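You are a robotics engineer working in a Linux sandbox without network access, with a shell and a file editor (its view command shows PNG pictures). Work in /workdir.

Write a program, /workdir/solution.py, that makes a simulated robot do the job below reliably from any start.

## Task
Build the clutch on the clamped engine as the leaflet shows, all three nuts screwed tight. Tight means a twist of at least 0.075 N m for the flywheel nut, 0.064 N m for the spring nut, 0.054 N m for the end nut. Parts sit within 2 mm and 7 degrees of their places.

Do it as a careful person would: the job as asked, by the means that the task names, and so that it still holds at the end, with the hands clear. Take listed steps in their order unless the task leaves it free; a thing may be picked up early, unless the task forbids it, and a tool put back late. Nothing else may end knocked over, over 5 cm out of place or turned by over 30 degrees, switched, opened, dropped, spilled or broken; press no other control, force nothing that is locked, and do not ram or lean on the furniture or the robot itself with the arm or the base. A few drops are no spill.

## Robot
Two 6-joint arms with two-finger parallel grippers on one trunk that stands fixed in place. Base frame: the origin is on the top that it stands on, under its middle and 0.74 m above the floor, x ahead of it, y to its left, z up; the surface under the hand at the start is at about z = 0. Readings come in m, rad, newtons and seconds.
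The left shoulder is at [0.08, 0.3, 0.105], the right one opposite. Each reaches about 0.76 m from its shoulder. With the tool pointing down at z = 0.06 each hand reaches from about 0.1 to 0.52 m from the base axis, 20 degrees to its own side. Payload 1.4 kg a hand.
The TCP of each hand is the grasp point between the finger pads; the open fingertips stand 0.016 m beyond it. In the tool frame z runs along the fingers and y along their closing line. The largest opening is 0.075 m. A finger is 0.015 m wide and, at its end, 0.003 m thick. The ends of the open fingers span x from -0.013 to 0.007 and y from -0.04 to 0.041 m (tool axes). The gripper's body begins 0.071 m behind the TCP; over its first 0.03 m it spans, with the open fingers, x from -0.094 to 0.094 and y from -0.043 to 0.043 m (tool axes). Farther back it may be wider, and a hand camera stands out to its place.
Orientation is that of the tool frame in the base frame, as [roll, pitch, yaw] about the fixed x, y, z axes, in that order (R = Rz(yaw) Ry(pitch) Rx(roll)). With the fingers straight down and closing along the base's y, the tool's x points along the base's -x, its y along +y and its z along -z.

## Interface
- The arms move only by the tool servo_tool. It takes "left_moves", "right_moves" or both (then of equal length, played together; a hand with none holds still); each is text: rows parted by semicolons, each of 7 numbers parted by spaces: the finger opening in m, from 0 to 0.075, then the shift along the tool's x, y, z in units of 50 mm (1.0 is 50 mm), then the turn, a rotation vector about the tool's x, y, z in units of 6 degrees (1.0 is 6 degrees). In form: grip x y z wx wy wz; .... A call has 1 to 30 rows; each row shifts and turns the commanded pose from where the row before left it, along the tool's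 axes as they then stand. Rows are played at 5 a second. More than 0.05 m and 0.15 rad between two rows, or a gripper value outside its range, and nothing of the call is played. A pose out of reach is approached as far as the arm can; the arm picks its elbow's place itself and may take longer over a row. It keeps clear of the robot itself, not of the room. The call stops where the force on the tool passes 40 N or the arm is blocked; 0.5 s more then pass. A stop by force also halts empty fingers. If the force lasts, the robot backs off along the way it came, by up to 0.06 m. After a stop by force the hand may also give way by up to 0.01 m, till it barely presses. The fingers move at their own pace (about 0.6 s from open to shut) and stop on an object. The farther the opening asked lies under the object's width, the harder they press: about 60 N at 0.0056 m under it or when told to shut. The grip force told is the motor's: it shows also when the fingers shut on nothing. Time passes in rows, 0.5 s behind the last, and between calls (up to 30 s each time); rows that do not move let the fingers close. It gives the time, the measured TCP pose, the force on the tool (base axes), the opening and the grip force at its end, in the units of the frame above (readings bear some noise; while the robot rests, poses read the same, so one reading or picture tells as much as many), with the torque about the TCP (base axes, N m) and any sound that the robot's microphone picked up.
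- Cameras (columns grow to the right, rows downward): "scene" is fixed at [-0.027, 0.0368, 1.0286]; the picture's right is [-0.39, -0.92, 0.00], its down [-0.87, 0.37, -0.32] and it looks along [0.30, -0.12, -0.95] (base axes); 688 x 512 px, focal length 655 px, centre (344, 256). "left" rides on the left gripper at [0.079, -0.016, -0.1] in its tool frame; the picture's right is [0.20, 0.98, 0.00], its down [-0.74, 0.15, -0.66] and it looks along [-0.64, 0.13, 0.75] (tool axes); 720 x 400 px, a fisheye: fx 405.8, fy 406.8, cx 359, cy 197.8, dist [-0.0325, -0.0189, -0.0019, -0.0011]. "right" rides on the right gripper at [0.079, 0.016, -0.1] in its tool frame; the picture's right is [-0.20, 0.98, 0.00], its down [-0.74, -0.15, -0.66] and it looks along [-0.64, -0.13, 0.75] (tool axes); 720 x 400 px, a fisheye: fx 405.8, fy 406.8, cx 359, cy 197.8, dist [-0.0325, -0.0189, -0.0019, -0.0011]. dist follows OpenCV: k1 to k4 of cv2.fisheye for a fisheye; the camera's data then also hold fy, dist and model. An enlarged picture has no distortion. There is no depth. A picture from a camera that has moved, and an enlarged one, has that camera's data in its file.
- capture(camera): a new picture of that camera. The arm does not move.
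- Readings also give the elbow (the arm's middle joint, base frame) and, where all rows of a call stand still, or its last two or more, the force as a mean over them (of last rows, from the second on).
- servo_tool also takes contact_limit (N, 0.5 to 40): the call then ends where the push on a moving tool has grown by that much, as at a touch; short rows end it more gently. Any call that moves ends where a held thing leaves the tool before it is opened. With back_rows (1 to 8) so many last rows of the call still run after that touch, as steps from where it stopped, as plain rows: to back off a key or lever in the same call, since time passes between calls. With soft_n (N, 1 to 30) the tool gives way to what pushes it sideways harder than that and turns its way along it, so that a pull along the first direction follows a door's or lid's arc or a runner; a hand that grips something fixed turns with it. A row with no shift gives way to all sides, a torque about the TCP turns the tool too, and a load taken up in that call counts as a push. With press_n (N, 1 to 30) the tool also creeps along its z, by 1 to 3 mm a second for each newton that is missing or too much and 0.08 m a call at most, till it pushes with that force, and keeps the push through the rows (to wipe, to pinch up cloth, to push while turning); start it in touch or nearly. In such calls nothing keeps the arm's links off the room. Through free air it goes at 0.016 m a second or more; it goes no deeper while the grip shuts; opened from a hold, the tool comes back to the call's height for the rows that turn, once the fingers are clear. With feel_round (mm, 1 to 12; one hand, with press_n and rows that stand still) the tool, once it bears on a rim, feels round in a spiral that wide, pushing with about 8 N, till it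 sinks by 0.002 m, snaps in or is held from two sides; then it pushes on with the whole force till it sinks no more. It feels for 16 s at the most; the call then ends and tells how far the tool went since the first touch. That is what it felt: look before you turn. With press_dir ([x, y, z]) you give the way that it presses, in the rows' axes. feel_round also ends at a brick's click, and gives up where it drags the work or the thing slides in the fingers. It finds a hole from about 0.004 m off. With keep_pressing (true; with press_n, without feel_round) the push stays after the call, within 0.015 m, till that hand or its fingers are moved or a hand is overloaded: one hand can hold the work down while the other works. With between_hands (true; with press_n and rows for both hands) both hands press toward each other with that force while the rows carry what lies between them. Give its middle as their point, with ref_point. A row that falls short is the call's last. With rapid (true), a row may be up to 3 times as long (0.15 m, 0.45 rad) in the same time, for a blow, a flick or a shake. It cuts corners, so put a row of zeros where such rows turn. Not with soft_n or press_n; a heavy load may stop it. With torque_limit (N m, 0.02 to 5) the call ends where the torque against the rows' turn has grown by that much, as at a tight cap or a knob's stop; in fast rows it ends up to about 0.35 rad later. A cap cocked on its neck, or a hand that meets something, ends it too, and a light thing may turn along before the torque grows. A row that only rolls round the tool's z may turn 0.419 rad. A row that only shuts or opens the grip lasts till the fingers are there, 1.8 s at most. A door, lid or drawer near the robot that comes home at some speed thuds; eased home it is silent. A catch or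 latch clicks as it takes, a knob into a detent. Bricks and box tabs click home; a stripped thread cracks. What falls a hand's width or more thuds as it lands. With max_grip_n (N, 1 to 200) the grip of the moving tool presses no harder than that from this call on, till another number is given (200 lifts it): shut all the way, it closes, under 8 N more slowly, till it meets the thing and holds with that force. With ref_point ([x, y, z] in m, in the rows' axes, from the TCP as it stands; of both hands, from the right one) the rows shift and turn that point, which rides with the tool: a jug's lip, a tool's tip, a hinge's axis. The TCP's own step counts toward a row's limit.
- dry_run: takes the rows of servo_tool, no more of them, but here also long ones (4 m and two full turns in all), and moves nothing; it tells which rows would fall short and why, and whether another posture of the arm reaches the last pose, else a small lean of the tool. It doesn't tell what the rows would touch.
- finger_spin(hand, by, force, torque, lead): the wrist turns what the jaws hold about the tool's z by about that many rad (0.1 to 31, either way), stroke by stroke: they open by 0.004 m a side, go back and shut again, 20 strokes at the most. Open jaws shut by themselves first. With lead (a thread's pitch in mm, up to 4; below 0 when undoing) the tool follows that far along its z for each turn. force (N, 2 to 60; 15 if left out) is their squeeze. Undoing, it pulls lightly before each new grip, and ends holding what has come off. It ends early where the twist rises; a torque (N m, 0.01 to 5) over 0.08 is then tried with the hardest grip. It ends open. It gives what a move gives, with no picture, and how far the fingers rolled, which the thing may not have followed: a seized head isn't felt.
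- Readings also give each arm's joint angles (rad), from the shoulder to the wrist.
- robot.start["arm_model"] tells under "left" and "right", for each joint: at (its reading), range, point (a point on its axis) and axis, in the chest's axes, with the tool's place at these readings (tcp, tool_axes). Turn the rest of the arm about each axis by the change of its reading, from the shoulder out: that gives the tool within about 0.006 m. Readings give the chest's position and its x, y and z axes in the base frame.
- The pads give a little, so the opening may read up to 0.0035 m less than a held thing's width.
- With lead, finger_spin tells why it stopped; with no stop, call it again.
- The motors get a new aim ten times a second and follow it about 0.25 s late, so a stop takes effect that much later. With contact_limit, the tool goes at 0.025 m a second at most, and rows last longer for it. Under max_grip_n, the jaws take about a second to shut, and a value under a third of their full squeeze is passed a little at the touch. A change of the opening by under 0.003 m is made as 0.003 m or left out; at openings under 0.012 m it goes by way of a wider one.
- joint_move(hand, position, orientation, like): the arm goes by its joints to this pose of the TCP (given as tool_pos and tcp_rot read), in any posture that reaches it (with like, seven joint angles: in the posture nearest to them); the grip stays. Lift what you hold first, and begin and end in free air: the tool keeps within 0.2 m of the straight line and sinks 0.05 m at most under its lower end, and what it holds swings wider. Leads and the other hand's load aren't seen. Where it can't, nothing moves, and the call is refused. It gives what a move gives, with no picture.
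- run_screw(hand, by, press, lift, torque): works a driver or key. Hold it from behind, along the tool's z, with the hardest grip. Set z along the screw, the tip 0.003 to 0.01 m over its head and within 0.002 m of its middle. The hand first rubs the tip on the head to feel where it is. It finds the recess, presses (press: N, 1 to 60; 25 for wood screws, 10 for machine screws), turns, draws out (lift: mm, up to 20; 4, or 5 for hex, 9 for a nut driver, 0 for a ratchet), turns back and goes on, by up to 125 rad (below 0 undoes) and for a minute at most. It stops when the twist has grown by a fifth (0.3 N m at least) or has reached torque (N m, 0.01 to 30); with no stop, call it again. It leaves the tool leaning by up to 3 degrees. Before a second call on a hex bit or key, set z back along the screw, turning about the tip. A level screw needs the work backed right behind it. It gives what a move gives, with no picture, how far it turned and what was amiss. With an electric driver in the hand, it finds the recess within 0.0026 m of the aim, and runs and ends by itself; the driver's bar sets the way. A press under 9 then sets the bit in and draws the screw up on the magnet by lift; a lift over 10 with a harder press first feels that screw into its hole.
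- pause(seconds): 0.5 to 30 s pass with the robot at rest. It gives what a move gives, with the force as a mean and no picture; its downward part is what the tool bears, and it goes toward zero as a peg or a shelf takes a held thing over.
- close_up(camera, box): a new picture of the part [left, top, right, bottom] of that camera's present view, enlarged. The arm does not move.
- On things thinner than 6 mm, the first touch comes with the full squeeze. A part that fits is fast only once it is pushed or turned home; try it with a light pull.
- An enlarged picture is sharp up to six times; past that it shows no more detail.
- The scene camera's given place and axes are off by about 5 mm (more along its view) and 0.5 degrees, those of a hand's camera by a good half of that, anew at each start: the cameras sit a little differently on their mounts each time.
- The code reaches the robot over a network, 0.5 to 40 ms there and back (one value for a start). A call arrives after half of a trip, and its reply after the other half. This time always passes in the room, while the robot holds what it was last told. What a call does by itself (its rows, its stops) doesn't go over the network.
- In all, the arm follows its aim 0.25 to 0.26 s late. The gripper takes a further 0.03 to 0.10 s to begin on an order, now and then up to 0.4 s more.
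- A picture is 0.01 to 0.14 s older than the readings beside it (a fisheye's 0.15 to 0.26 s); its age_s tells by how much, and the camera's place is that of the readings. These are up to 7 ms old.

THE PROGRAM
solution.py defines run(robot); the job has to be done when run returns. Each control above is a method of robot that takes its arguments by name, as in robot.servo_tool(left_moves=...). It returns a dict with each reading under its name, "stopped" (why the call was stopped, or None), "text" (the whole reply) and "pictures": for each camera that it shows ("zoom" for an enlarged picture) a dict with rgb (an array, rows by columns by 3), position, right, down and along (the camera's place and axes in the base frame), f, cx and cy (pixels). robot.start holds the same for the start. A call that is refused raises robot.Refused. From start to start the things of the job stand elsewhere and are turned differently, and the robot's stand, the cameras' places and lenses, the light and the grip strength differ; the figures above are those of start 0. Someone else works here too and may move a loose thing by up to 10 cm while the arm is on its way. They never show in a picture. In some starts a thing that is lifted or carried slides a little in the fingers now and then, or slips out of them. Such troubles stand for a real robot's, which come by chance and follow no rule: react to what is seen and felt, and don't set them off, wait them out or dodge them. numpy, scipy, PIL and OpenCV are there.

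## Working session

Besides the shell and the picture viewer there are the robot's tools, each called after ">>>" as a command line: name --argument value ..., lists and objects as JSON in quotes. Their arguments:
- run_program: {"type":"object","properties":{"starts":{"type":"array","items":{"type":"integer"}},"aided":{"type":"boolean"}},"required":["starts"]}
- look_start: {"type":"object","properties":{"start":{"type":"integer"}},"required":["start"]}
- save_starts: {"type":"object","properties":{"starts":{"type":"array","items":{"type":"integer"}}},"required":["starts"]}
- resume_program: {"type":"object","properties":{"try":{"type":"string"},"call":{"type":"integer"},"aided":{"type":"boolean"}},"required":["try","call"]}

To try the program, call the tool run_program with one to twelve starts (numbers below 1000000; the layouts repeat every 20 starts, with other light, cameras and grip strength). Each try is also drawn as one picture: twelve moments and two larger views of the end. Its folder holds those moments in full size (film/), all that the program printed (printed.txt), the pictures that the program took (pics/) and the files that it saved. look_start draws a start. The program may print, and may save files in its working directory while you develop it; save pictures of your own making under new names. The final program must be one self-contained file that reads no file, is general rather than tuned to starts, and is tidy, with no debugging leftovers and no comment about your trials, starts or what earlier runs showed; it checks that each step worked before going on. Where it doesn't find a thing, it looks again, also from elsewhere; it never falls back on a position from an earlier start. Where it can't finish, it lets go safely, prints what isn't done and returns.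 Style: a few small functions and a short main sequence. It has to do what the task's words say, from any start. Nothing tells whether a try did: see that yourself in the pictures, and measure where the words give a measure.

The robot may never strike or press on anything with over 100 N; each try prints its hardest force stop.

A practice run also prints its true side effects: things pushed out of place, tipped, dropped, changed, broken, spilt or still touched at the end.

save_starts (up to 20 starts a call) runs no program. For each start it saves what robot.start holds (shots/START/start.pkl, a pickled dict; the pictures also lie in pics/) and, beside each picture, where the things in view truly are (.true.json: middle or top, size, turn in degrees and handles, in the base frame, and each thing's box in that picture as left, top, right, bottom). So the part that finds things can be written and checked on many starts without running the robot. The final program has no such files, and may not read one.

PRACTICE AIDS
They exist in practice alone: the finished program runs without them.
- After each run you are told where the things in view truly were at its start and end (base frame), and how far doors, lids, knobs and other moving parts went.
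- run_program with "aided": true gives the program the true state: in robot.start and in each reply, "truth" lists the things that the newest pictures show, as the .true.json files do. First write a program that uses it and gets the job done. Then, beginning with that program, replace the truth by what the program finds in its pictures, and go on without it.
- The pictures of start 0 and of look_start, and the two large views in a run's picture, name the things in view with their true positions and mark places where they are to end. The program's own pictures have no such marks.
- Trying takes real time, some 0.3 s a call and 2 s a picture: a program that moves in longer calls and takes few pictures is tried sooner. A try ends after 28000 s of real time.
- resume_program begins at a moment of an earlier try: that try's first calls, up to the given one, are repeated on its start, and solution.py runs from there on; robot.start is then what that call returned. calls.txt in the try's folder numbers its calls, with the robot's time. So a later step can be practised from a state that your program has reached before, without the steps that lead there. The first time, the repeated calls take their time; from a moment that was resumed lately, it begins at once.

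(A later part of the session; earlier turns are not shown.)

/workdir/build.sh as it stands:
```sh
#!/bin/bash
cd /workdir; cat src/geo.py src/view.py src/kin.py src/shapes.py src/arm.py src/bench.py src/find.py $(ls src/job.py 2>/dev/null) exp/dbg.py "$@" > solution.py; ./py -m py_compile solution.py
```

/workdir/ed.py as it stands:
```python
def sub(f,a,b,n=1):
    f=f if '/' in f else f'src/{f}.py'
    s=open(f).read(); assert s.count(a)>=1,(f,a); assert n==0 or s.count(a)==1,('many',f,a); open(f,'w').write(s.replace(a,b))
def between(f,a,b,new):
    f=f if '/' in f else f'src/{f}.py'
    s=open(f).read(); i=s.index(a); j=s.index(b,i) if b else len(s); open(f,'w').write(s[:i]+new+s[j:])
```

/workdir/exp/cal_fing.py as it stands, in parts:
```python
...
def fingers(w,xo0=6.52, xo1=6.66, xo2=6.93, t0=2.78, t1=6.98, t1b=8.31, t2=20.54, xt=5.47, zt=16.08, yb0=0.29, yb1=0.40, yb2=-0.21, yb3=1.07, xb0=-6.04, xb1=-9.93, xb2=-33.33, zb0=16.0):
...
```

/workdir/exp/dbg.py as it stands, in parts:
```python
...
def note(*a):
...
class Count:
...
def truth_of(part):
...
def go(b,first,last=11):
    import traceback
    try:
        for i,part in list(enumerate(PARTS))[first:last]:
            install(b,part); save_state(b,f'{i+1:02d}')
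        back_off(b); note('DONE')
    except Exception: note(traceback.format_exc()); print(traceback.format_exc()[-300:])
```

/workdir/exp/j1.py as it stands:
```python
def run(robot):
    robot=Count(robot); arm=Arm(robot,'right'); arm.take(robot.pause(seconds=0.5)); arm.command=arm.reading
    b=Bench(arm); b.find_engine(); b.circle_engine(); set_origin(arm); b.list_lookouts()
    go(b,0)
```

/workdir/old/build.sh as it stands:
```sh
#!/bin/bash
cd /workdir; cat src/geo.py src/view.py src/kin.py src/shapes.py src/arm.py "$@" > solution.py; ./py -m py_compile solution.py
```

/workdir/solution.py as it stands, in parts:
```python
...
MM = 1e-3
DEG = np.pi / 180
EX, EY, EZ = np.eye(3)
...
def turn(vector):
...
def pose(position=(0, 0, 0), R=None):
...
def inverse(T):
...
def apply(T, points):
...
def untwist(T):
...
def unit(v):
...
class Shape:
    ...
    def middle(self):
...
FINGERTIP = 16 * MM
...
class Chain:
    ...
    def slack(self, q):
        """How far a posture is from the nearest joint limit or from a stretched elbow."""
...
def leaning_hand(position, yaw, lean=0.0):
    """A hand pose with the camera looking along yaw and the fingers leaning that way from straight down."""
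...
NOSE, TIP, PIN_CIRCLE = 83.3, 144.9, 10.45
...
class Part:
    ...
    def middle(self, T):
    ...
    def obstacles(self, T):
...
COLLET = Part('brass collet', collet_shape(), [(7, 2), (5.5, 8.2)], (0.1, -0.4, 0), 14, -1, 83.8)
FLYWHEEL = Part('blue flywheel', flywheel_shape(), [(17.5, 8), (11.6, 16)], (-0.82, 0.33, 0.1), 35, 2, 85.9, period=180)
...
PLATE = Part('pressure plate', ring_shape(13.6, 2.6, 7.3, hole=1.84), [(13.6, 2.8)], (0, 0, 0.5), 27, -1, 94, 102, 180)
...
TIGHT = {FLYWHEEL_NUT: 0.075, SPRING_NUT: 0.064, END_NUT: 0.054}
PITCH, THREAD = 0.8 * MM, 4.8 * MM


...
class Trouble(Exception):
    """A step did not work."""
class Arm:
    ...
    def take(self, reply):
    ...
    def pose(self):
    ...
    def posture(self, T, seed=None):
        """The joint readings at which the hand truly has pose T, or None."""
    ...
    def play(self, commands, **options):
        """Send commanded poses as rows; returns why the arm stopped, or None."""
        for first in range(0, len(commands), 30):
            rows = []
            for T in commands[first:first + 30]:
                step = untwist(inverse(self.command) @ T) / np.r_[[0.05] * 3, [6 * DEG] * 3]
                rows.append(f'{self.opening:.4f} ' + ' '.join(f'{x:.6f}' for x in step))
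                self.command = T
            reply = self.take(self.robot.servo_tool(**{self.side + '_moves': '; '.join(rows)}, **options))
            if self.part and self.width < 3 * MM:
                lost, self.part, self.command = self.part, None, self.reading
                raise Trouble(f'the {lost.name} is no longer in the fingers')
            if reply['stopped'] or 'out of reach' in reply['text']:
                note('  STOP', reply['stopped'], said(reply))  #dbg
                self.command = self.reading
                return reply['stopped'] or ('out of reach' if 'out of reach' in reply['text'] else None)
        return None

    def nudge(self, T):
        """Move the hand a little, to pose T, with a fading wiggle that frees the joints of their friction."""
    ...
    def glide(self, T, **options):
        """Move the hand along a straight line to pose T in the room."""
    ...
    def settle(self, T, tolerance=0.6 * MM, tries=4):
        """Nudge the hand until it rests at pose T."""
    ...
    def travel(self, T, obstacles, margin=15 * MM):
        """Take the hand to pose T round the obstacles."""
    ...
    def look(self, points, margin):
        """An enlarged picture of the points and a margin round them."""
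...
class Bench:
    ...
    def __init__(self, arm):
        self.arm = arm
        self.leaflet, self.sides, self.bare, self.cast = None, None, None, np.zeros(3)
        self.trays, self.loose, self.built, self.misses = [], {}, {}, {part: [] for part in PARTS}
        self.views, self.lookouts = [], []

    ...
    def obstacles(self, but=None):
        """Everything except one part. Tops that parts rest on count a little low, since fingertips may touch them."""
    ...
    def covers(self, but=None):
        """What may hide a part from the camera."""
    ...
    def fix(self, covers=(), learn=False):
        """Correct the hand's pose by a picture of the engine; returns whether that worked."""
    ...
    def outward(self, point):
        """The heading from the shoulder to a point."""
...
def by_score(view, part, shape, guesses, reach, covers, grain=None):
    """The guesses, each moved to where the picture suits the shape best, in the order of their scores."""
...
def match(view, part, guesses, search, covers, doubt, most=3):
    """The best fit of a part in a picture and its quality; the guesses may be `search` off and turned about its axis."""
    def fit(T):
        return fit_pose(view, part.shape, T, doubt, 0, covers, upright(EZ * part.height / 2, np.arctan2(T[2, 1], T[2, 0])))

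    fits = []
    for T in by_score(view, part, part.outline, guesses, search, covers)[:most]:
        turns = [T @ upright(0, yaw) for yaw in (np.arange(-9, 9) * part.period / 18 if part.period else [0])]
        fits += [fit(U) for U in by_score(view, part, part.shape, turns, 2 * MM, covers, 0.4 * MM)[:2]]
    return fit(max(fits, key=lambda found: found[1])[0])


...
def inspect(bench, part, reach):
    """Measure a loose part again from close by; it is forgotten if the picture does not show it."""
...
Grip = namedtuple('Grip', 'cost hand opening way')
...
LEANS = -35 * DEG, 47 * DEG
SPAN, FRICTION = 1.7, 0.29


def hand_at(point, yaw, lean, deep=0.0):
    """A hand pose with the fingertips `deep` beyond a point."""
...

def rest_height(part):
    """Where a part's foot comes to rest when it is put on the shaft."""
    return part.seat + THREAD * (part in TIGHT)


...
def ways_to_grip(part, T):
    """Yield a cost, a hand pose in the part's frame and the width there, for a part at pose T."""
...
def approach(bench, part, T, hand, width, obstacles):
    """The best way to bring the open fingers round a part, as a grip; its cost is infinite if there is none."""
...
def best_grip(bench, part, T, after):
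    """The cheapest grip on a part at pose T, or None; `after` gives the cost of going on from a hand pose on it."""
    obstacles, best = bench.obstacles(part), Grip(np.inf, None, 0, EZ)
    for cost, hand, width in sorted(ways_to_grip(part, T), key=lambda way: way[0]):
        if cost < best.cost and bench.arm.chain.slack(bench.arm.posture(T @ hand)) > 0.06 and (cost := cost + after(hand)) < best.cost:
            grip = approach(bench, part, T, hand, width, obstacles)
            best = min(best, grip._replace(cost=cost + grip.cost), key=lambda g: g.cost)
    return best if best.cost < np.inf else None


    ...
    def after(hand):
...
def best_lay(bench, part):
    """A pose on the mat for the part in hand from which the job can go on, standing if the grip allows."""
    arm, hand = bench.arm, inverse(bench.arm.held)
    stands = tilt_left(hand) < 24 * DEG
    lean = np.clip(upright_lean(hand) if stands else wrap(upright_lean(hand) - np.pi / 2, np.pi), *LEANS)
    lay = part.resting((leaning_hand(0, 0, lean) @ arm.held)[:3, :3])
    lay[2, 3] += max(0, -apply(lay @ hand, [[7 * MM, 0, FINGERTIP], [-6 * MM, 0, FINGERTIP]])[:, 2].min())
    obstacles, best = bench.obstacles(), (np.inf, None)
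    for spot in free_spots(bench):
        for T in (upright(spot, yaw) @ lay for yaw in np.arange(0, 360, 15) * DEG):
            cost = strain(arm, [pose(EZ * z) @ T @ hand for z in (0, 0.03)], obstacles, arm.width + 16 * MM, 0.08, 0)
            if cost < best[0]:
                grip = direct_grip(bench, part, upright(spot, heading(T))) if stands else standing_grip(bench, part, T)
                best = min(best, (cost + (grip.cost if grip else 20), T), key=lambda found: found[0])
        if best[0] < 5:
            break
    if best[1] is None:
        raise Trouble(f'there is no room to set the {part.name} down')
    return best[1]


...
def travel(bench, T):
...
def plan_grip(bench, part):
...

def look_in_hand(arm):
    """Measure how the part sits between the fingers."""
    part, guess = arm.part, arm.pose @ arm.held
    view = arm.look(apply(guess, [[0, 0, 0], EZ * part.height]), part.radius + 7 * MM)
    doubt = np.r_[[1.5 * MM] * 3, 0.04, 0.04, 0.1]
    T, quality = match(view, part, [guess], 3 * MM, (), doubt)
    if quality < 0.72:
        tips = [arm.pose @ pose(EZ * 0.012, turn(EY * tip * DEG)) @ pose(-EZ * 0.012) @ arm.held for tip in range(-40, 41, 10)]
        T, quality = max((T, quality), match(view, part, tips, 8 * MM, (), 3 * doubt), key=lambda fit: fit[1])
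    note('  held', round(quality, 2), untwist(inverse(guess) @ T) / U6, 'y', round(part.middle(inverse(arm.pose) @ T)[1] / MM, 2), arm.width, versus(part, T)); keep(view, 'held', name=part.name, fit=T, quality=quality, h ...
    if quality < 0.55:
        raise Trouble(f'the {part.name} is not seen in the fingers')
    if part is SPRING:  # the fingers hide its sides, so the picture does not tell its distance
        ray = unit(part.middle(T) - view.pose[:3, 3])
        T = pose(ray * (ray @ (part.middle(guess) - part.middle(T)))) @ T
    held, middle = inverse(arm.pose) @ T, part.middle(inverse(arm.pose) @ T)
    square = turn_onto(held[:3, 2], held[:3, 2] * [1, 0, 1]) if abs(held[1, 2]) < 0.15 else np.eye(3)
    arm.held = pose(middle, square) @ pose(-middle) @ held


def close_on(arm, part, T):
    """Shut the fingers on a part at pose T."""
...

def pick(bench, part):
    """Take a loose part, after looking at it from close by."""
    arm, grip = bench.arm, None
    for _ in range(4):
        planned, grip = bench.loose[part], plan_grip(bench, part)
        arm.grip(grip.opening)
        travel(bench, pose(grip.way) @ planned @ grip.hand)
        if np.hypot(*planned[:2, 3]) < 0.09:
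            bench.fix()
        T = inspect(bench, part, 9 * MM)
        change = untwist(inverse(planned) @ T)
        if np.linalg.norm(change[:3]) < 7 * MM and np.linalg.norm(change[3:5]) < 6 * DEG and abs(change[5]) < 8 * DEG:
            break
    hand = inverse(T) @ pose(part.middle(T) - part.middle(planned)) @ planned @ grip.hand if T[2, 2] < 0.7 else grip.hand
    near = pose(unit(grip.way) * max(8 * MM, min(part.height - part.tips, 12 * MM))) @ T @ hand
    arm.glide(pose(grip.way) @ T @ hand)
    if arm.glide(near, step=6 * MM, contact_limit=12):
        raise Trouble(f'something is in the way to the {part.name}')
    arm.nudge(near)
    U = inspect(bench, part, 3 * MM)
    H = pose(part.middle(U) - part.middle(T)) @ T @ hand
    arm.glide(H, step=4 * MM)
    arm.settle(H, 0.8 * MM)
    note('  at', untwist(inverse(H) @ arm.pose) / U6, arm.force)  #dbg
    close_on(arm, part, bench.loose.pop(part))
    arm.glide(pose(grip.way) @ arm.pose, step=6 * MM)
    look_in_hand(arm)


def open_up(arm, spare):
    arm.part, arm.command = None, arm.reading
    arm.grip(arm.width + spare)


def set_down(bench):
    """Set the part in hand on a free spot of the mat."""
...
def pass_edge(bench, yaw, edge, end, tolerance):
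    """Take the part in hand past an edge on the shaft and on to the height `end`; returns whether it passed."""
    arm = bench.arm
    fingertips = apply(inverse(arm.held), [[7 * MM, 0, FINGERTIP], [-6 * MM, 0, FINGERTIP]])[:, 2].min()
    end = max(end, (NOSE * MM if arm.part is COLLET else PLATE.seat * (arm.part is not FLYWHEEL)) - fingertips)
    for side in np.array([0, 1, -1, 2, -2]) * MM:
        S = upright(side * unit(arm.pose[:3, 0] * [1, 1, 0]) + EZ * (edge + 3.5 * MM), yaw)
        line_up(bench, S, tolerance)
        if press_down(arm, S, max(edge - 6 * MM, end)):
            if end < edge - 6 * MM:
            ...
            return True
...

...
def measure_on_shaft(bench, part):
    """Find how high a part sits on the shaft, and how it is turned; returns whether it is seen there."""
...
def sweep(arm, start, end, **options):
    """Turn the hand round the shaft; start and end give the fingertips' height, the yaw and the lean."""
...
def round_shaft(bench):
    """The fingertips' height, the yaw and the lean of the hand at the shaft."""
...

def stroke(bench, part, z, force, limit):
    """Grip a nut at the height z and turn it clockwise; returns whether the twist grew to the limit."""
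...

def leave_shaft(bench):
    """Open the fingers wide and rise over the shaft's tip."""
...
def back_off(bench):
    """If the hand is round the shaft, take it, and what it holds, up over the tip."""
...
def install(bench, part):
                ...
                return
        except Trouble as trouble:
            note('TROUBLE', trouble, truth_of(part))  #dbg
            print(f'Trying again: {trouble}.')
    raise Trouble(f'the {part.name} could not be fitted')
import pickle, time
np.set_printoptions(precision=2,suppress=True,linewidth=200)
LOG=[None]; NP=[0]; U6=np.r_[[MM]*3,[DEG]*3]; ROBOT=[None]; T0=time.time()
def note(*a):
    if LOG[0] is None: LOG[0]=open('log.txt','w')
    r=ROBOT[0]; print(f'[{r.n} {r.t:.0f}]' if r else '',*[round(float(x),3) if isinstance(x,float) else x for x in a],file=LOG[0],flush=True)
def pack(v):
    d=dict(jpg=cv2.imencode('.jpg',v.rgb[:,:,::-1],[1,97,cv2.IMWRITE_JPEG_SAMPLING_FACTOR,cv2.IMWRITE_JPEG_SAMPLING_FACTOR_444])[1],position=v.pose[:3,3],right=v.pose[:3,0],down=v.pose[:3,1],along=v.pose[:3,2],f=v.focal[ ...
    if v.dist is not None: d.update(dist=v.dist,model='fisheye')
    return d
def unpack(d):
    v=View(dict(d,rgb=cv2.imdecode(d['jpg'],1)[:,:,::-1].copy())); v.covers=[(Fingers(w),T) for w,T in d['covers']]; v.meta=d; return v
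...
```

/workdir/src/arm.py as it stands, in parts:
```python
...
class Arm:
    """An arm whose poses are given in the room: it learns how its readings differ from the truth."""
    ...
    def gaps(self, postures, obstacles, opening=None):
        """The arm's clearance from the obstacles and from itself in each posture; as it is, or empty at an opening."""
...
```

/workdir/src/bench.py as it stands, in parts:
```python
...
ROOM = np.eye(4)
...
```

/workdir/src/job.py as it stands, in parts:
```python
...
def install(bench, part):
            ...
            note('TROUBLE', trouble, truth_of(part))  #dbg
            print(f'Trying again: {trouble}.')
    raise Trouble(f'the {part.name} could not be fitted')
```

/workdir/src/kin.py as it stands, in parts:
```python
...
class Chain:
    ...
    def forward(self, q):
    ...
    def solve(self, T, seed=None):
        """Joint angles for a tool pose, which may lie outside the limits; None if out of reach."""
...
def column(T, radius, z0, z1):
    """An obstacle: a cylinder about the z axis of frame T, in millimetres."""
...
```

```bash
cd /workdir; cat > /tmp/e.py <<'E'
from ed import *
sub('find',"fits += [fit(U) for U in by_score(view, part, part.shape, turns, 2 * MM, covers, 0.4 * MM)[:2]]",
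 "reach = 2 * MM if part.outline is part.shape else 5 * MM\n        fits += [fit(U) for U in by_score(view, part, part.shape, turns, reach, covers, 0.4 * MM)[:2]]")
between('job','def look_in_hand(arm):','    note(\'  held\'','''def look_in_hand(bench):
    """Measure how the part sits between the fingers."""
    arm, part = bench.arm, bench.arm.part
    guess, doubt = arm.pose @ arm.held, np.r_[[1.5 * MM] * 3, 0.04, 0.04, 0.1]
    view = arm.look(apply(guess, [[0, 0, 0], EZ * part.height]), part.radius + 7 * MM)

    def fit(guesses, reach, doubt):
        T, quality = match(view, part, guesses, reach, bench.covers(part), doubt)
        return T, quality - 0.15 * max(abs(part.middle(inverse(arm.pose) @ T)[1]) / MM - 1.3, 0)

    T, quality = fit([guess], 3 * MM, doubt)
    if quality < 0.72:
        tipped = [arm.pose @ pose(EZ * 0.012, turn(EY * tip * DEG)) @ pose(-EZ * 0.012) @ arm.held for tip in range(-40, 41, 10)]
        T, quality = max((T, quality + 0.05), fit(tipped, 8 * MM, 3 * doubt), key=lambda found: found[1])
''')
sub('job','look_in_hand(arm)','look_in_hand(bench)',0)
between('job','def stroke(','def leave_shaft','''def widest_stroke(bench, z):
    """How far the hand can turn to either side round the shaft with its fingertips at the height z, and its lean for that."""
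    arm, out = bench.arm, bench.outward(np.zeros(3))
    for span, lean in ((1.7, 0), (1.7, 0.1), (1.35, 0.2), (1.0, 0.25), (0.7, 0.35)):
        if all(arm.chain.slack(arm.posture(hand_at(EZ * z, out + yaw, lean))) > 0.03 for yaw in (-span, 0, span)):
            break
    return span, lean


def stroke(bench, z, force, limit):
    """Grip a nut with the fingertips at the height z and turn it clockwise.

    Returns how far it may have sunk, and whether the twist grew to the limit.
    """
    arm, out, (span, lean) = bench.arm, bench.outward(np.zeros(3)), widest_stroke(bench, z)
    start, sunk = (z, out + span, lean), PITCH * span / np.pi
    sweep(arm, round_shaft(bench), start)
    arm.nudge(hand_at(EZ * z, out + span, lean))
    arm.grip(0, max_grip_n=force)
    arm.grip(0)
    width, squeeze = arm.width, arm.reply['right_finger_force']  #dbg
    stop = sweep(arm, start, (z - sunk, out - span, lean), torque_limit=limit)
    note('  stroke', span, lean, round(force), round(limit, 3), stop and stop[11:17], width, squeeze, 'yaw', round((round_shaft(bench)[1] - out) / DEG), *(truth_of(p) for p in TIGHT if p is list(bench.built)[-1]))  #dbg
    open_up(arm, 14 * MM)
    return sunk, 'torque' in (stop or '')


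def tighten(bench, part):
    """Screw a nut down, stroke by stroke, until the twist has twice grown well over what is asked."""
    z, limit, stops, idle = bench.built[part][2, 3], 1.5 * TIGHT[part], 0, 0
    while stops < 2 and idle < 10:
        force = 1.5 * limit / (FRICTION * part.girth) * min(1.15 ** idle, 1.6)
        sunk, stopped = stroke(bench, z + part.tips + 1 * MM, force, limit)
        z, stops = max(z - sunk, part.seat), (stops + 1) * stopped
        idle += z == part.seat and not stopped
    z += part.tips + 1 * MM
    sweep(bench.arm, round_shaft(bench), (z, bench.outward(np.zeros(3)), max(widest_stroke(bench, z)[1], 0.1)))
    if not measure_on_shaft(bench, part) or bench.built[part][2, 3] > part.seat + 2.2 * MM or stops < 2:
        raise Trouble(f'the {part.name} is not tight yet')


''')
sub('job',"SPAN, FRICTION = 1.7, 0.29\n","")
sub('shapes',"PITCH, THREAD = 0.8 * MM, 4.8 * MM","PITCH, THREAD = 0.8 * MM, 4.8 * MM\nFRICTION = 0.29  # the twist at which the pads slip, for each newton of grip and metre of girth")
sub('job',"""    obstacles, best = bench.obstacles(part), Grip(np.inf, None, 0, EZ)
    for cost, hand, width in sorted(ways_to_grip(part, T), key=lambda way: way[0]):
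        if cost < best.cost and bench.arm.chain.slack(bench.arm.posture(T @ hand)) > 0.06 and (cost := cost + after(hand)) < best.cost:
            grip = approach(bench, part, T, hand, width, obstacles)
""","""    arm, obstacles, best = bench.arm, bench.obstacles(part), Grip(np.inf, None, 0, EZ)
    for cost, hand, width in sorted(ways_to_grip(part, T), key=lambda way: way[0]):
        cost += sum(2 for H in bench.failed_grips if np.linalg.norm(untwist(inverse(H) @ T @ hand) * [20, 20, 20, 1, 1, 1]) < 0.4)
        if cost < best.cost and arm.chain.slack(arm.posture(T @ hand)) > 0.06 and (cost := cost + after(hand)) < best.cost:
            grip = approach(bench, part, T, hand, width, obstacles)
""")
sub('bench',"        self.views, self.lookouts = [], []","        self.views, self.lookouts, self.unseen, self.failed_grips = [], [], None, []")
between('job','def pick(','def open_up','''def come_over(bench, part):
    """Take the open hand over a loose part and look at it; returns the grip, fitted to what is seen."""
    for _ in range(4):
        planned, grip = bench.loose[part], plan_grip(bench, part)
        bench.failed_grips.append(planned @ grip.hand)
        bench.arm.grip(grip.opening)
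        travel(bench, pose(grip.way) @ planned @ grip.hand)
        if np.hypot(*planned[:2, 3]) < 0.09:
            bench.fix()
        T = inspect(bench, part, 9 * MM)
        bench.failed_grips.pop()
        change = untwist(inverse(planned) @ T)
        if np.linalg.norm(change[:3]) < 7 * MM and np.linalg.norm(change[3:5]) < 6 * DEG and abs(change[5]) < 8 * DEG:
            break
    shifted = pose(part.middle(T) - part.middle(planned)) @ planned
    return grip._replace(hand=inverse(T) @ shifted @ grip.hand) if T[2, 2] < 0.7 else grip


def pick(bench, part):
    """Take a loose part, looking at it again on the way down and once it is lifted."""
    arm, grip, T = bench.arm, come_over(bench, part), bench.loose[part]
    bench.failed_grips.append(T @ grip.hand)
    near = pose(unit(grip.way) * np.clip(part.height - part.tips, 8 * MM, 12 * MM)) @ T @ grip.hand
    arm.glide(pose(grip.way) @ T @ grip.hand)
    if arm.glide(near, step=6 * MM, contact_limit=12):
        raise Trouble(f'something is in the way to the {part.name}')
    arm.nudge(near)
    H = pose(part.middle(inspect(bench, part, 3 * MM)) - part.middle(T)) @ T @ grip.hand
    arm.glide(H, step=4 * MM)
    arm.settle(H, 0.8 * MM)
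    note('  at', untwist(inverse(H) @ arm.pose) / U6, arm.force)  #dbg
    close_on(arm, part, bench.loose.pop(part))
    arm.glide(pose(grip.way) @ arm.pose, step=6 * MM)
    look_in_hand(bench)
    bench.failed_grips.pop()


''')
sub('job',"""    fingertips = apply(inverse(arm.held), [[7 * MM, 0, FINGERTIP], [-6 * MM, 0, FINGERTIP]])[:, 2].min()
    end = max(end, (NOSE * MM if arm.part is COLLET else PLATE.seat * (arm.part is not FLYWHEEL)) - fingertips)
""","""    floor = {COLLET: NOSE * MM, FLYWHEEL: 0}.get(arm.part, PLATE.seat)  # what the fingertips would land on
    end = max(end, floor - lowest_fingertip(inverse(arm.held)))
""")
sub('job',"max(0, -apply(lay @ hand, [[7 * MM, 0, FINGERTIP], [-6 * MM, 0, FINGERTIP]])[:, 2].min())","max(0, -lowest_fingertip(lay @ hand))")
sub('job','def rest_height(part):','''def lowest_fingertip(hand):
    return apply(hand, [[7 * MM, 0, FINGERTIP], [-6 * MM, 0, FINGERTIP]])[:, 2].min()


def rest_height(part):''')
sub('job',"""    raise Trouble(f'the {part.name} could not be fitted')
""","""    raise Trouble(f'the {part.name} could not be fitted')


def withdraw(bench):
    \"\"\"Set down whatever is still in the fingers and take the hand well clear of the work.\"\"\"
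    arm = bench.arm
    back_off(bench)
    if arm.part:
        set_down(bench)
    place = apply(arm.base, [0.25, -0.3, 0.195])
    travel(bench, leaning_hand(place, bench.outward(place), 15 * DEG))
""")
sub('arm',"""            rows = []
            for T in commands[first:first + 30]:
                step = untwist(inverse(self.command) @ T) / np.r_[[0.05] * 3, [6 * DEG] * 3]
                rows.append(f'{self.opening:.4f} ' + ' '.join(f'{x:.6f}' for x in step))
                self.command = T
            reply = self.take(self.robot.servo_tool(**{self.side + '_moves': '; '.join(rows)}, **options))
""","""            poses = [self.command, *commands[first:first + 30]]
            steps = [untwist(inverse(A) @ B) / np.r_[[0.05] * 3, [6 * DEG] * 3] for A, B in zip(poses, poses[1:])]
            rows = '; '.join(' '.join(f'{x:.6f}' for x in (self.opening, *step)) for step in steps)
            reply = self.take(self.robot.servo_tool(**{self.side + '_moves': rows}, **options))
            self.command = poses[-1]
""")
sub('arm',"return reply['stopped'] or ('out of reach' if 'out of reach' in reply['text'] else None)","return reply['stopped'] or 'out of reach'")
sub('job',"        except Trouble as trouble:\n            note('TROUBLE'","        except (Trouble, bench.arm.robot.Refused) as trouble:\n            note('TROUBLE'")
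sub('exp/dbg.py',"back_off(b); note('DONE')","withdraw(b); note('DONE')")
E
./py /tmp/e.py; ./build.sh exp/j1.py; grep -n "SPAN\|TEST" solution.py
```

```text
1793:TEST=None
```

```bash
cd /workdir; cat > /tmp/e.py <<'E'
from ed import *
sub('job',"        bench.failed_grips.append(planned @ grip.hand)\n","")
sub('job',"        bench.failed_grips.pop()\n        change","        change")
sub('job',"    bench.failed_grips.append(T @ grip.hand)\n","")
sub('job',"    bench.failed_grips.pop()\n","")
sub('job',"  #dbg\n    return grip\n","  #dbg\n    bench.last_grip = T @ grip.hand\n    return grip\n")
sub('job',"            print(f'Trying again: {trouble}.')\n","            print(f'Trying again: {trouble}.')\n            bench.failed_grips.append(bench.last_grip)\n")
sub('bench',"self.views, self.lookouts, self.unseen, self.failed_grips = [], [], None, []","self.views, self.lookouts, self.unseen = [], [], None\n        self.last_grip, self.failed_grips = ROOM, []")
E
./py /tmp/e.py; ./build.sh exp/j1.py; TMO=200 ./py /tmp/p.py 024_start15 2>&1 | tail -8
```

```text
     aside -11.904503667889546 at [ 1.44 -1.48  6.39]
   lay [-174.  112.    7.] 89.99999999999999 hand lean 7.180505323613906 62.18050532361389
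flywheel nut grip 2.27 lean 33 open 0.03 [0.   0.   0.05]
     aside -4.743215959137182e-15 at [ 0.7  -0.72  6.76]
   lay [-174.    112.      9.83] 10.00000000000005 hand lean 47.00000000000001 9.999999999999982
flywheel nut grip 0.72 lean 20 open 0.028 [0.   0.   0.06]
     aside 0.0 at [ 0.94 -1.63 10.68]
      t 33.2
```

>>> run_program --starts '[1,2,4,5,6,15]' --aided true

```text
start 1: the program ran to its end; ended at 1625 s after 778 calls; force stops 0; side effects: none; picture: runs/030_start1/film.png
truly, at the start (base frame, m): brass collet middle [0.224, 0.1, 0.021], turned -72.0 degrees; blue flywheel middle [0.421, -0.187, 0.008], turned 177.0 degrees; pressure plate middle [0.217, 0.048, 0.019], turned 3.0 degrees; yellow clutch shoe middle [0.224, -0.244, 0.02], turned 4.0 degrees; clutch spring middle [0.245, -0.079, 0.005], turned -83.0 degrees; two-speed clutch bell middle [0.192, -0.09, 0.021], turned -62.0 degrees; large pinion middle [0.31, -0.295, 0.021], turned 104.0 degrees; small pinion middle [0.316, 0.036, 0.021], turned 153.0 degrees; flywheel nut middle [0.292, -0.389, 0.007], turned -163.0 degrees; spring nut middle [0.267, -0.269, 0.021], turned -121.0 degrees; end nut middle [0.273, 0.094, 0.022], turned -97.0 degrees; thin spring collar middle [0.379, 0.288, 0.013], turned -90.0 degrees; thick spring collar middle [0.427, 0.288, 0.016], turned -90.0 degrees; short coil spring middle [0.379, 0.238, 0.032], turned 120.0 degrees; long coil spring middle [0.427, 0.238, 0.034], turned -20.0 degrees; spring cup middle [0.379, 0.338, 0.015], turned -90.0 degrees
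truly, at the end (base frame, m): blue flywheel middle [0.335, -0.13, 0.094], turned -107.0 degrees; two-speed clutch bell middle [0.335, -0.13, 0.117], turned -89.0 degrees; large pinion middle [0.335, -0.129, 0.127], turned 151.0 degrees; small pinion middle [0.335, -0.13, 0.134], turned 152.0 degrees; end nut middle [0.335, -0.13, 0.144], turned -125.0 degrees; thin spring collar middle [0.379, 0.288, 0.013], turned -90.0 degrees; thick spring collar middle [0.427, 0.288, 0.016], turned -90.0 degrees; short coil spring middle [0.379, 0.238, 0.032], turned 120.0 degrees; long coil spring middle [0.427, 0.238, 0.034], turned -20.0 degrees; spring cup middle [0.379, 0.338, 0.015], turned -90.0 degrees; spring cup middle [0.427, 0.338, 0.015], turned -90.0 degrees; spring board middle [0.355, 0.288, 0.011], turned -90.0 degrees; thin spring collar middle [0.331, 0.288, 0.013], turned -90.0 degrees; short coil spring middle [0.331, 0.238, 0.032], turned 50.0 degrees; spring cup middle [0.331, 0.338, 0.015], turned -90.0 degrees; thick spring collar middle [0.283, 0.288, 0.016], turned -90.0 degrees

start 2: the program ran to its end; ended at 1487 s after 710 calls; force stops 0; side effects: none; picture: runs/030_start2/film.png
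truly, at the start (base frame, m): brass collet middle [0.172, -0.039, 0.021], turned -38.0 degrees; blue flywheel middle [0.356, -0.201, 0.013], turned 156.0 degrees; pressure plate middle [0.196, -0.086, 0.019], turned 37.0 degrees; yellow clutch shoe middle [0.331, -0.347, 0.02], turned 60.0 degrees; clutch spring middle [0.286, -0.227, 0.005], turned 69.0 degrees; two-speed clutch bell middle [0.303, 0.13, 0.021], turned -145.0 degrees; large pinion middle [0.422, -0.305, 0.021], turned 160.0 degrees; small pinion middle [0.285, -0.041, 0.021], turned -173.0 degrees; flywheel nut middle [0.367, -0.086, 0.015], turned 80.0 degrees; spring nut middle [0.376, -0.326, 0.021], turned -65.0 degrees; end nut middle [0.217, -0.017, 0.022], turned -63.0 degrees; short coil spring middle [0.379, 0.238, 0.032], turned 120.0 degrees; long coil spring middle [0.427, 0.238, 0.034], turned -20.0 degrees; thin spring collar middle [0.379, 0.288, 0.013], turned -90.0 degrees; thick spring collar middle [0.427, 0.288, 0.016], turned -90.0 degrees; spring cup middle [0.379, 0.338, 0.015], turned -90.0 degrees
truly, at the end (base frame, m): blue flywheel middle [0.336, -0.13, 0.094], turned 139.0 degrees; two-speed clutch bell middle [0.335, -0.13, 0.117], turned -178.0 degrees; large pinion middle [0.335, -0.13, 0.127], turned -178.0 degrees; small pinion middle [0.335, -0.13, 0.134], turned -178.0 degrees; end nut middle [0.335, -0.13, 0.144], turned -91.0 degrees; short coil spring middle [0.379, 0.238, 0.032], turned 120.0 degrees; long coil spring middle [0.427, 0.238, 0.034], turned -20.0 degrees; thin spring collar middle [0.379, 0.288, 0.013], turned -90.0 degrees; thick spring collar middle [0.427, 0.288, 0.016], turned -90.0 degrees; spring cup middle [0.379, 0.338, 0.015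], turned -90.0 degrees; spring cup middle [0.427, 0.338, 0.015], turned -90.0 degrees; spring board middle [0.355, 0.288, 0.011], turned -90.0 degrees; short coil spring middle [0.331, 0.238, 0.032], turned 50.0 degrees; thin spring collar middle [0.331, 0.288, 0.013], turned -90.0 degrees; spring cup middle [0.331, 0.338, 0.015], turned -90.0 degrees; long coil spring middle [0.283, 0.238, 0.034], turned -90.0 degrees

start 4: the program ran to its end; ended at 1783 s after 876 calls; force stops 0; side effects: none; picture: runs/030_start4/film.png
truly, at the start (base frame, m): brass collet middle [0.298, 0.079, 0.021], turned -49.0 degrees; blue flywheel middle [0.283, -0.412, 0.008], turned -111.0 degrees; pressure plate middle [0.312, 0.029, 0.019], turned 26.0 degrees; yellow clutch shoe middle [0.192, -0.249, 0.02], turned 17.0 degrees; clutch spring middle [0.431, -0.072, 0.005], turned -37.0 degrees; two-speed clutch bell middle [0.145, 0.039, 0.021], turned -153.0 degrees; large pinion middle [0.287, -0.279, 0.021], turned 117.0 degrees; small pinion middle [0.408, 0.056, 0.021], turned 176.0 degrees; flywheel nut middle [0.439, -0.35, 0.007], turned -109.0 degrees; spring nut middle [0.239, -0.264, 0.021], turned -108.0 degrees; end nut middle [0.346, 0.092, 0.022], turned -74.0 degrees; short coil spring middle [0.379, 0.238, 0.032], turned 120.0 degrees; thin spring collar middle [0.379, 0.288, 0.013], turned -90.0 degrees; long coil spring middle [0.427, 0.238, 0.034], turned -20.0 degrees; thick spring collar middle [0.427, 0.288, 0.016], turned -90.0 degrees; spring cup middle [0.379, 0.338, 0.015], turned -90.0 degrees
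truly, at the end (base frame, m): brass collet middle [0.335, -0.13, 0.088], turned -71.0 degrees; blue flywheel middle [0.335, -0.131, 0.094], turned -30.0 degrees; clutch spring middle [0.335, -0.13, 0.107], turned -20.0 degrees; two-speed clutch bell middle [0.335, -0.13, 0.117], turned -179.0 degrees; large pinion middle [0.336, -0.129, 0.127], turned 121.0 degrees; small pinion middle [0.335, -0.129, 0.134], turned -178.0 degrees; end nut middle [0.335, -0.13, 0.144], turned -87.0 degrees; short coil spring middle [0.379, 0.238, 0.032], turned 120.0 degrees; thin spring collar middle [0.379, 0.288, 0.013], turned -90.0 degrees; long coil spring middle [0.427, 0.238, 0.034], turned -20.0 degrees; thick spring collar middle [0.427, 0.288, 0.016], turned -90.0 degrees; spring cup middle [0.379, 0.338, 0.015], turned -90.0 degrees; spring cup middle [0.427, 0.338, 0.015], turned -90.0 degrees; spring board middle [0.355, 0.288, 0.011], turned -90.0 degrees; short coil spring middle [0.331, 0.238, 0.032], turned 50.0 degrees; thin spring collar middle [0.331, 0.288, 0.013], turned -90.0 degrees
Trying again: something is in the way to the spring nut.
Trying again: the two-speed clutch bell is not where it was.

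start 5: the program ran to its end; ended at 2183 s after 1114 calls; force stops 0; side effects: none; picture: runs/030_start5/film.png
truly, at the start (base frame, m): brass collet middle [0.202, 0.141, 0.021], turned -67.0 degrees; blue flywheel middle [0.239, -0.338, 0.008], turned 26.0 degrees; pressure plate middle [0.2, 0.089, 0.019], turned 8.0 degrees; yellow clutch shoe middle [0.219, -0.224, 0.02], turned 43.0 degrees; clutch spring middle [0.289, 0.165, 0.014], turned 3.0 degrees; two-speed clutch bell middle [0.141, -0.055, 0.021], turned 146.0 degrees; large pinion middle [0.318, -0.211, 0.021], turned 143.0 degrees; small pinion middle [0.3, 0.085, 0.021], turned 158.0 degrees; flywheel nut middle [0.221, -0.039, 0.007], turned -4.0 degrees; spring nut middle [0.268, -0.217, 0.021], turned -82.0 degrees; end nut middle [0.252, 0.139, 0.022], turned -92.0 degrees; long coil spring middle [0.377, 0.288, 0.034], turned -20.0 degrees; short coil spring middle [0.329, 0.288, 0.032], turned 120.0 degrees; thick spring collar middle [0.377, 0.338, 0.016], turned -90.0 degrees; thin spring collar middle [0.329, 0.338, 0.013], turned -90.0 degrees; spring cup middle [0.377, 0.388, 0.015], turned -90.0 degrees
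truly, at the end (base frame, m): blue flywheel middle [0.285, -0.08, 0.094], turned 90.0 degrees; clutch spring middle [0.285, -0.08, 0.107], turned -12.0 degrees; two-speed clutch bell middle [0.285, -0.08, 0.117], turned 120.0 degrees; large pinion middle [0.285, -0.079, 0.127], turned -180.0 degrees; small pinion middle [0.285, -0.079, 0.134], turned 120.0 degrees; end nut middle [0.285, -0.08, 0.144], turned -107.0 degrees; long coil spring middle [0.377, 0.288, 0.034], turned -20.0 degrees; short coil spring middle [0.329, 0.288, 0.032], turned 120.0 degrees; thick spring collar middle [0.377, 0.338, 0.016], turned -90.0 degrees; thin spring collar middle [0.329, 0.338, 0.013], turned -90.0 degrees; spring cup middle [0.377, 0.388, 0.015], turned -90.0 degrees; short coil spring middle [0.281, 0.288, 0.032], turned 50.0 degrees; spring board middle [0.305, 0.338, 0.011], turned -90.0 degrees; spring cup middle [0.329, 0.388, 0.015], turned -90.0 degrees; thin spring collar middle [0.281, 0.338, 0.013], turned -90.0 degrees; spring cup middle [0.281, 0.388, 0.015], turned -90.0 degrees
Trying again: there is no way to grip the clutch spring.
Trying again: there is no way to grip the clutch spring.
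Trying again: there is no way to grip the clutch spring.
Trying again: the clutch spring was not found.

start 6: the program ran to its end; ended at 1698 s after 805 calls; force stops 0; side effects: none; picture: runs/030_start6/film.png
truly, at the start (base frame, m): brass collet middle [0.28, 0.001, 0.021], turned -39.0 degrees; blue flywheel middle [0.167, -0.229, 0.008], turned 93.0 degrees; pressure plate middle [0.303, -0.046, 0.019], turned 36.0 degrees; yellow clutch shoe middle [0.187, -0.357, 0.02], turned 36.0 degrees; clutch spring middle [0.359, -0.349, 0.005], turned 43.0 degrees; two-speed clutch bell middle [0.095, -0.031, 0.021], turned -110.0 degrees; large pinion middle [0.287, -0.356, 0.021], turned 136.0 degrees; small pinion middle [0.393, -0.003, 0.021], turned -174.0 degrees; flywheel nut middle [0.367, -0.453, 0.007], turned -128.0 degrees; spring nut middle [0.237, -0.356, 0.021], turned -89.0 degrees; end nut middle [0.325, 0.022, 0.022], turned -64.0 degrees; spring cup middle [0.377, 0.288, 0.015], turned -90.0 degrees; thick spring collar middle [0.377, 0.238, 0.016], turned -90.0 degrees; spring cup middle [0.329, 0.288, 0.015], turned -90.0 degrees; thin spring collar middle [0.329, 0.238, 0.013], turned -90.0 degrees; long coil spring middle [0.377, 0.188, 0.034], turned -20.0 degrees
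truly, at the end (base frame, m): blue flywheel middle [0.285, -0.18, 0.094], turned 61.0 degrees; two-speed clutch bell middle [0.285, -0.18, 0.117], turned -167.0 degrees; large pinion middle [0.285, -0.18, 0.127], turned -167.0 degrees; small pinion middle [0.285, -0.18, 0.134], turned -168.0 degrees; end nut middle [0.285, -0.18, 0.144], turned -79.0 degrees; spring cup middle [0.377, 0.288, 0.015], turned -90.0 degrees; thick spring collar middle [0.377, 0.238, 0.016], turned -90.0 degrees; spring cup middle [0.329, 0.288, 0.015], turned -90.0 degrees; thin spring collar middle [0.329, 0.238, 0.013], turned -90.0 degrees; long coil spring middle [0.377, 0.188, 0.034], turned -20.0 degrees; short coil spring middle [0.329, 0.188, 0.032], turned 120.0 degrees; spring cup middle [0.281, 0.288, 0.015], turned -90.0 degrees; spring board middle [0.305, 0.238, 0.011], turned -90.0 degrees; thin spring collar middle [0.281, 0.238, 0.013], turned -90.0 degrees; short coil spring middle [0.281, 0.188, 0.032], turned 50.0 degrees; spring cup middle [0.233, 0.288, 0.015], turned -90.0 degrees
Trying again: the blue flywheel is not where it was.

start 15: the program ran to its end; ended at 1785 s after 902 calls; force stops 0; side effects: none; picture: runs/030_start15/film.png
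truly, at the start (base frame, m): brass collet middle [0.251, 0.048, 0.021], turned -56.0 degrees; blue flywheel middle [0.229, -0.279, 0.008], turned -142.0 degrees; pressure plate middle [0.259, -0.003, 0.019], turned 19.0 degrees; yellow clutch shoe middle [0.323, -0.238, 0.02], turned 41.0 degrees; clutch spring middle [0.434, 0.056, 0.005], turned 147.0 degrees; two-speed clutch bell middle [0.373, 0.16, 0.021], turned -103.0 degrees; large pinion middle [0.422, -0.227, 0.021], turned 141.0 degrees; small pinion middle [0.357, 0.012, 0.021], turned 169.0 degrees; flywheel nut middle [0.342, -0.094, 0.015], turned -157.0 degrees; spring nut middle [0.373, -0.233, 0.021], turned -84.0 degrees; end nut middle [0.3, 0.056, 0.022], turned -81.0 degrees; thick spring collar middle [0.427, 0.288, 0.016], turned -90.0 degrees; short coil spring middle [0.379, 0.238, 0.032], turned 120.0 degrees; thin spring collar middle [0.379, 0.288, 0.013], turned -90.0 degrees; long coil spring middle [0.427, 0.238, 0.034], turned -20.0 degrees; spring cup middle [0.379, 0.338, 0.015], turned -90.0 degrees
truly, at the end (base frame, m): brass collet middle [0.335, -0.13, 0.088], turned -89.0 degrees; blue flywheel middle [0.335, -0.131, 0.094], turned -102.0 degrees; clutch spring middle [0.335, -0.13, 0.107], turned 165.0 degrees; two-speed clutch bell middle [0.335, -0.13, 0.117], turned -163.0 degrees; large pinion middle [0.335, -0.13, 0.127], turned 137.0 degrees; small pinion middle [0.335, -0.13, 0.134], turned 137.0 degrees; end nut middle [0.335, -0.13, 0.144], turned -109.0 degrees; thick spring collar middle [0.427, 0.288, 0.016], turned -90.0 degrees; thin spring collar middle [0.379, 0.288, 0.013], turned -90.0 degrees; short coil spring middle [0.379, 0.238, 0.032],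 turned 120.0 degrees; long coil spring middle [0.427, 0.238, 0.034], turned -20.0 degrees; spring cup middle [0.379, 0.338, 0.015], turned -90.0 degrees; spring cup middle [0.427, 0.338, 0.015], turned -90.0 degrees; spring board middle [0.355, 0.288, 0.011], turned -90.0 degrees; thin spring collar middle [0.331, 0.288, 0.013], turned -90.0 degrees; short coil spring middle [0.331, 0.238, 0.032], turned 50.0 degrees
Trying again: the blue flywheel is no longer in the fingers.
Trying again: something is in the way to the blue flywheel.
Trying again: something is in the way to the two-speed clutch bell.
Trying again: something is in the way to the two-speed clutch bell.
```

```bash
cd /workdir; for s in 4 6 15; do echo == $s; grep -B5 "TROUBLE" runs/030_start$s/log.txt | grep -v "search\|lookout\|found\|STATE" | sed 's/right joints allow.*//; s/the commanded pose now.*//' | cut -c1-200 ; done
```

```text
== 4
[460 908]   on shaft clutch spring 0.77 0.64 [  2.7    0.81 100.45   0.15   0.08  16.5 ] z 102.3 <err 0.0 0.0 0.8 yaw 0 z102 t0>
[462 912] spring nut grip 0.74 lean 20 open 0.036 [0.   0.   0.04]
[465 921]   inspect 0.81 0.77 [ 1.73 -1.97  0.33 -0.33  0.68 -0.01] <err 1.7 -0.9 -0.5 yaw 0 z17 t0>
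[467 924]   STOP None right hand out of reach, approached as far as the arm can: row 5 (row 5: the arm would meet the robot's body; short by 0.005 m and 0.0 rad) | 
[467 924] TROUBLE something is in the way to the spring nut <z17 y-108 t0>
--
[572 1215]   engine 0.87 [ 0.57  1.71  0.31  0.1   0.1  -1.73]
[573 1215]   on shaft spring nut 0.82 0.92 [ -0.26   1.11 113.19   0.12   0.87  61.64] z 113.4 <err 0.0 0.0 0.4 yaw 0 z113 t0>
[575 1218] two-speed clutch bell grip 0.89 lean 20 open 0.048 [0.   0.   0.06]
[578 1226]   inspect 0.0 0.09 [10.06 12.21  0.   -0.    0.   13.33] <err -41.9 3.1 -0.4 yaw 14 z0 t0>
[578 1226] TROUBLE the two-speed clutch bell is not where it was <z0 y-153 t0>
== 6
[82 159]   on shaft brass collet 0.78 0.32 [  0.33  -0.18  84.13   0.38  -0.46 -32.05] z 84.3 <err 0.0 0.0 0.4 yaw 0 z84 t0>
[84 163] blue flywheel grip 0.89 lean 8 open 0.051 [0.   0.   0.05]
[87 170]   inspect 0.84 0.94 [-1.12 -1.59  0.55  0.12  2.45  1.55] <err -0.7 1.0 0.6 yaw 1 z0 t0>
[91 175]   inspect 0.0 0.05 [-4.67  3.76  0.04 -0.   -0.   80.  ] <err 0.7 -81.0 0.6 yaw 84 z0 t0>
[91 175] TROUBLE the blue flywheel is not where it was <z0 y90 t0>
== 15
[101 172]   STOP None right hand out of reach, approached as far as the arm can: row 1 (row 1: the arm would meet the robot's body; short by 0.008 m and 0.017 rad) | 
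[102 172]   STOP None right hand out of reach, approached as far as the arm can: row 1 (row 1: the arm would meet the robot's body; short by 0.008 m and 0.017 rad) | 
[103 173]   STOP None right hand out of reach, approached as far as the arm can: row 1 (row 1: the arm would meet the robot's body; short by 0.008 m and 0.017 rad) | 
[104 174]   STOP None right hand out of reach, approached as far as the arm can: row 1 (row 1: the arm would meet the robot's body; short by 0.007 m and 0.017 rad) | 
[104 174]   at [-4.22  0.61 -6.94 -0.42 -0.48  0.45] [0.7 1.1 2.1]
[107 181] TROUBLE the blue flywheel is no longer in the fingers <z0 y-161 t0>
--
[160 250] blue flywheel grip 0.93 lean 20 open 0.051 [0.   0.   0.05]
[164 278]   inspect 0.79 0.88 [ 0.28  1.39 -0.33  0.77  0.25 -0.02] <err -0.8 0.3 0.5 yaw 0 z0 t0>
[166 281]   STOP None right hand out of reach, approached as far as the arm can: row 6 (row 6: the arm would meet the robot's body; short by 0.005 m and 0.0 rad) | 
[166 281] TROUBLE something is in the way to the blue flywheel <z0 y-161 t0>
--
[612 1254]   on shaft spring nut 0.77 0.67 [ -0.12  -0.13 113.31  -0.01   0.38  17.27] z 113.2 <err 0.0 0.0 0.2 yaw 0 z113 t0>
[614 1257] two-speed clutch bell grip 1.24 lean 31 open 0.048 [0.   0.   0.05]
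[617 1264]   inspect 0.79 0.61 [-1.38  0.61  2.05 -0.07  0.14  1.48] <err -0.6 4.1 2.6 yaw 0 z0 t0>
[619 1267]   STOP stopped in row 5 (right hand): the force on the tool changed by as much as was asked; 
[619 1267] TROUBLE something is in the way to the two-speed clutch bell <z0 y-103 t0>
[619 1267] two-speed clutch bell grip 1.13 lean 30 open 0.048 [0.   0.   0.05]
[622 1272]   inspect 0.84 0.57 [ 1.3  -1.72  0.52 -0.11 -0.12 -0.24] <err 1.1 2.8 3.1 yaw -0 z0 t0>
[624 1275]   STOP stopped in row 4 (right hand): the force on the tool changed by as much as was asked; 
[624 1275] TROUBLE something is in the way to the two-speed clutch bell <z0 y-103 t0>
```

```bash
cd /workdir; sed -n '/STATE 05/,/STATE 06/p' runs/030_start5/log.txt | grep -v "search\|lookout" | grep "spring\|chart\|held\|  at\|inspect" | grep -v "spring nut" | cut -c1-220
```

```text
[361 730] TROUBLE there is no way to grip the clutch spring <z9 y4 t0>
[418 824] chart [-0.01  0.01  0.  ] (np.float64(-0.36099999999999993), np.float64(0.3460000000000007)) [204. -42.   0.   0.   0.   0.] [ -12.76 -163.49    0.      0.      0.      7.53] [-35.55 194.33   0.     0.     0.  
[418 824] found clutch spring standing 0.95 [  3.72 252.97   8.23] <err -0.3 8.0 -5.8 yaw 0 z9 t0>
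[418 824] TROUBLE there is no way to grip the clutch spring <z9 y4 t0>
[471 918] chart [-0.01  0.01  0.  ] (np.float64(-0.35899999999999993), np.float64(0.3460000000000007)) [204. -40.   0.   0.   0.   0.] [ -12.63 -165.27    0.      0.      0.      7.46] [-35.89 193.96   0.     0.     0.  
[513 1001] found clutch spring lying 0.67 [76.78 23.17  8.94] <err 72.8 -221.8 -5.1 yaw 0 z9 t0>
[513 1001] TROUBLE there is no way to grip the clutch spring <z9 y4 t0>
[568 1092] chart [-0.01  0.01  0.  ] (np.float64(-0.35899999999999993), np.float64(0.3480000000000007)) [206. -50.   0.   0.   0.   0.] [ -12.63 -163.53    0.      0.      0.      7.62] [-35.46 194.04   0.     0.     0. 
[630 1201] TROUBLE the clutch spring was not found <z9 y4 t0>
[686 1291] chart [-0.01  0.01  0.  ] (np.float64(-0.35899999999999993), np.float64(0.3480000000000007)) [204. -50.   0.   0.   0.   0.] [ -12.86 -166.25    0.      0.      0.      7.65] [-32.03 193.44   0.     0.     0. 
[686 1291] found clutch spring standing 0.8 [  2.65 248.42  13.59] <err -1.3 3.4 -0.4 yaw 0 z9 t0>
[686 1291] clutch spring grip 1.52 lean 29 open 0.034 [0.   0.   0.05]
[690 1318]   inspect 0.92 0.69 [ 0.81 -1.38 -0.5   1.21 -0.53  0.  ] <err -0.6 1.9 -0.9 yaw 0 z9 t0>
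[694 1323]   inspect 0.89 0.47 [ 1.12  0.02  0.2   1.59 -1.01  0.01] <err 0.4 1.8 -0.7 yaw 0 z9 t0>
[697 1327]   at [-0.2   0.65  0.2  -0.09  0.09 -0.03] [0.8 0.8 0.7]
[701 1333]   held 0.98 [-0.05  0.36  0.63 -0.5   0.04 -0.  ] y -0.23 0.017 <err 1.3 2.0 -0.9 yaw 0 z47 t0>
[705 1341]   held 0.95 [ 0.3   0.66 -0.51 -0.62  0.74  0.  ] y -0.19 0.017 <err 2.3 2.1 -1.7 yaw 0 z146 t2>
[711 1347]   held 0.91 [ 0.3   0.44 -0.24  0.16  0.44 -0.  ] y -0.17 0.017 <err 2.8 2.2 -1.1 yaw 0 z117 t1>
[722 1364]   on shaft clutch spring 0.65 0.38 [  1.57   0.94 101.03   1.03   0.11 -15.34] z 101.8 <err 0.0 0.0 0.3 yaw 0 z102 t0>
```

```bash
cd /workdir; cat > exp/k1.py <<'E'
def run(robot):
    robot=Count(robot); arm=Arm(robot,'right'); arm.take(robot.pause(seconds=0.5)); arm.command=arm.reading
    rng=np.random.default_rng(1); S=arm.chain.points[0]; out=[]
    while len(out)<1500:
        r,a=rng.uniform(0.08,0.24),rng.uniform(-50,110)*DEG
        if len(out)%4==0: r,a=rng.uniform(0.15,0.36),rng.uniform(70,105)*DEG
        p=np.r_[S[:2]+r*np.array([np.cos(a),np.sin(a)]),rng.choice([0.015,0.03,0.06])]
        H=leaning_hand(p,a+rng.uniform(-2,2),rng.uniform(-35,47)*DEG); q=arm.chain.solve(H)
        if arm.chain.slack(q)<0.03: continue
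        g=arm.gaps(q,[column(np.eye(4),46,0,90),column(np.eye(4),26,0,900)],0.04)[0]
        if g>0.07 or g<-0.03: continue
        P=arm.chain.forward(np.linspace(arm.q,q,13))
        steps=[untwist(inverse(A)@B)/np.r_[[0.05]*3,[6*DEG]*3] for A,B in zip(P,P[1:])]
        try: rep=robot.dry_run(right_moves='; '.join(' '.join(f'{x:.6f}' for x in (0.04,*s)) for s in steps)); t=rep['text']
        except robot.Refused as e: t='REFUSED '+str(e)
        out.append((q,g,t))
    pickle.dump((out,robot.start['arm_model'],robot.start['chest position']),open('dry.pkl','wb'))
E
./build.sh exp/k1.py
```

```text
(no output)
```

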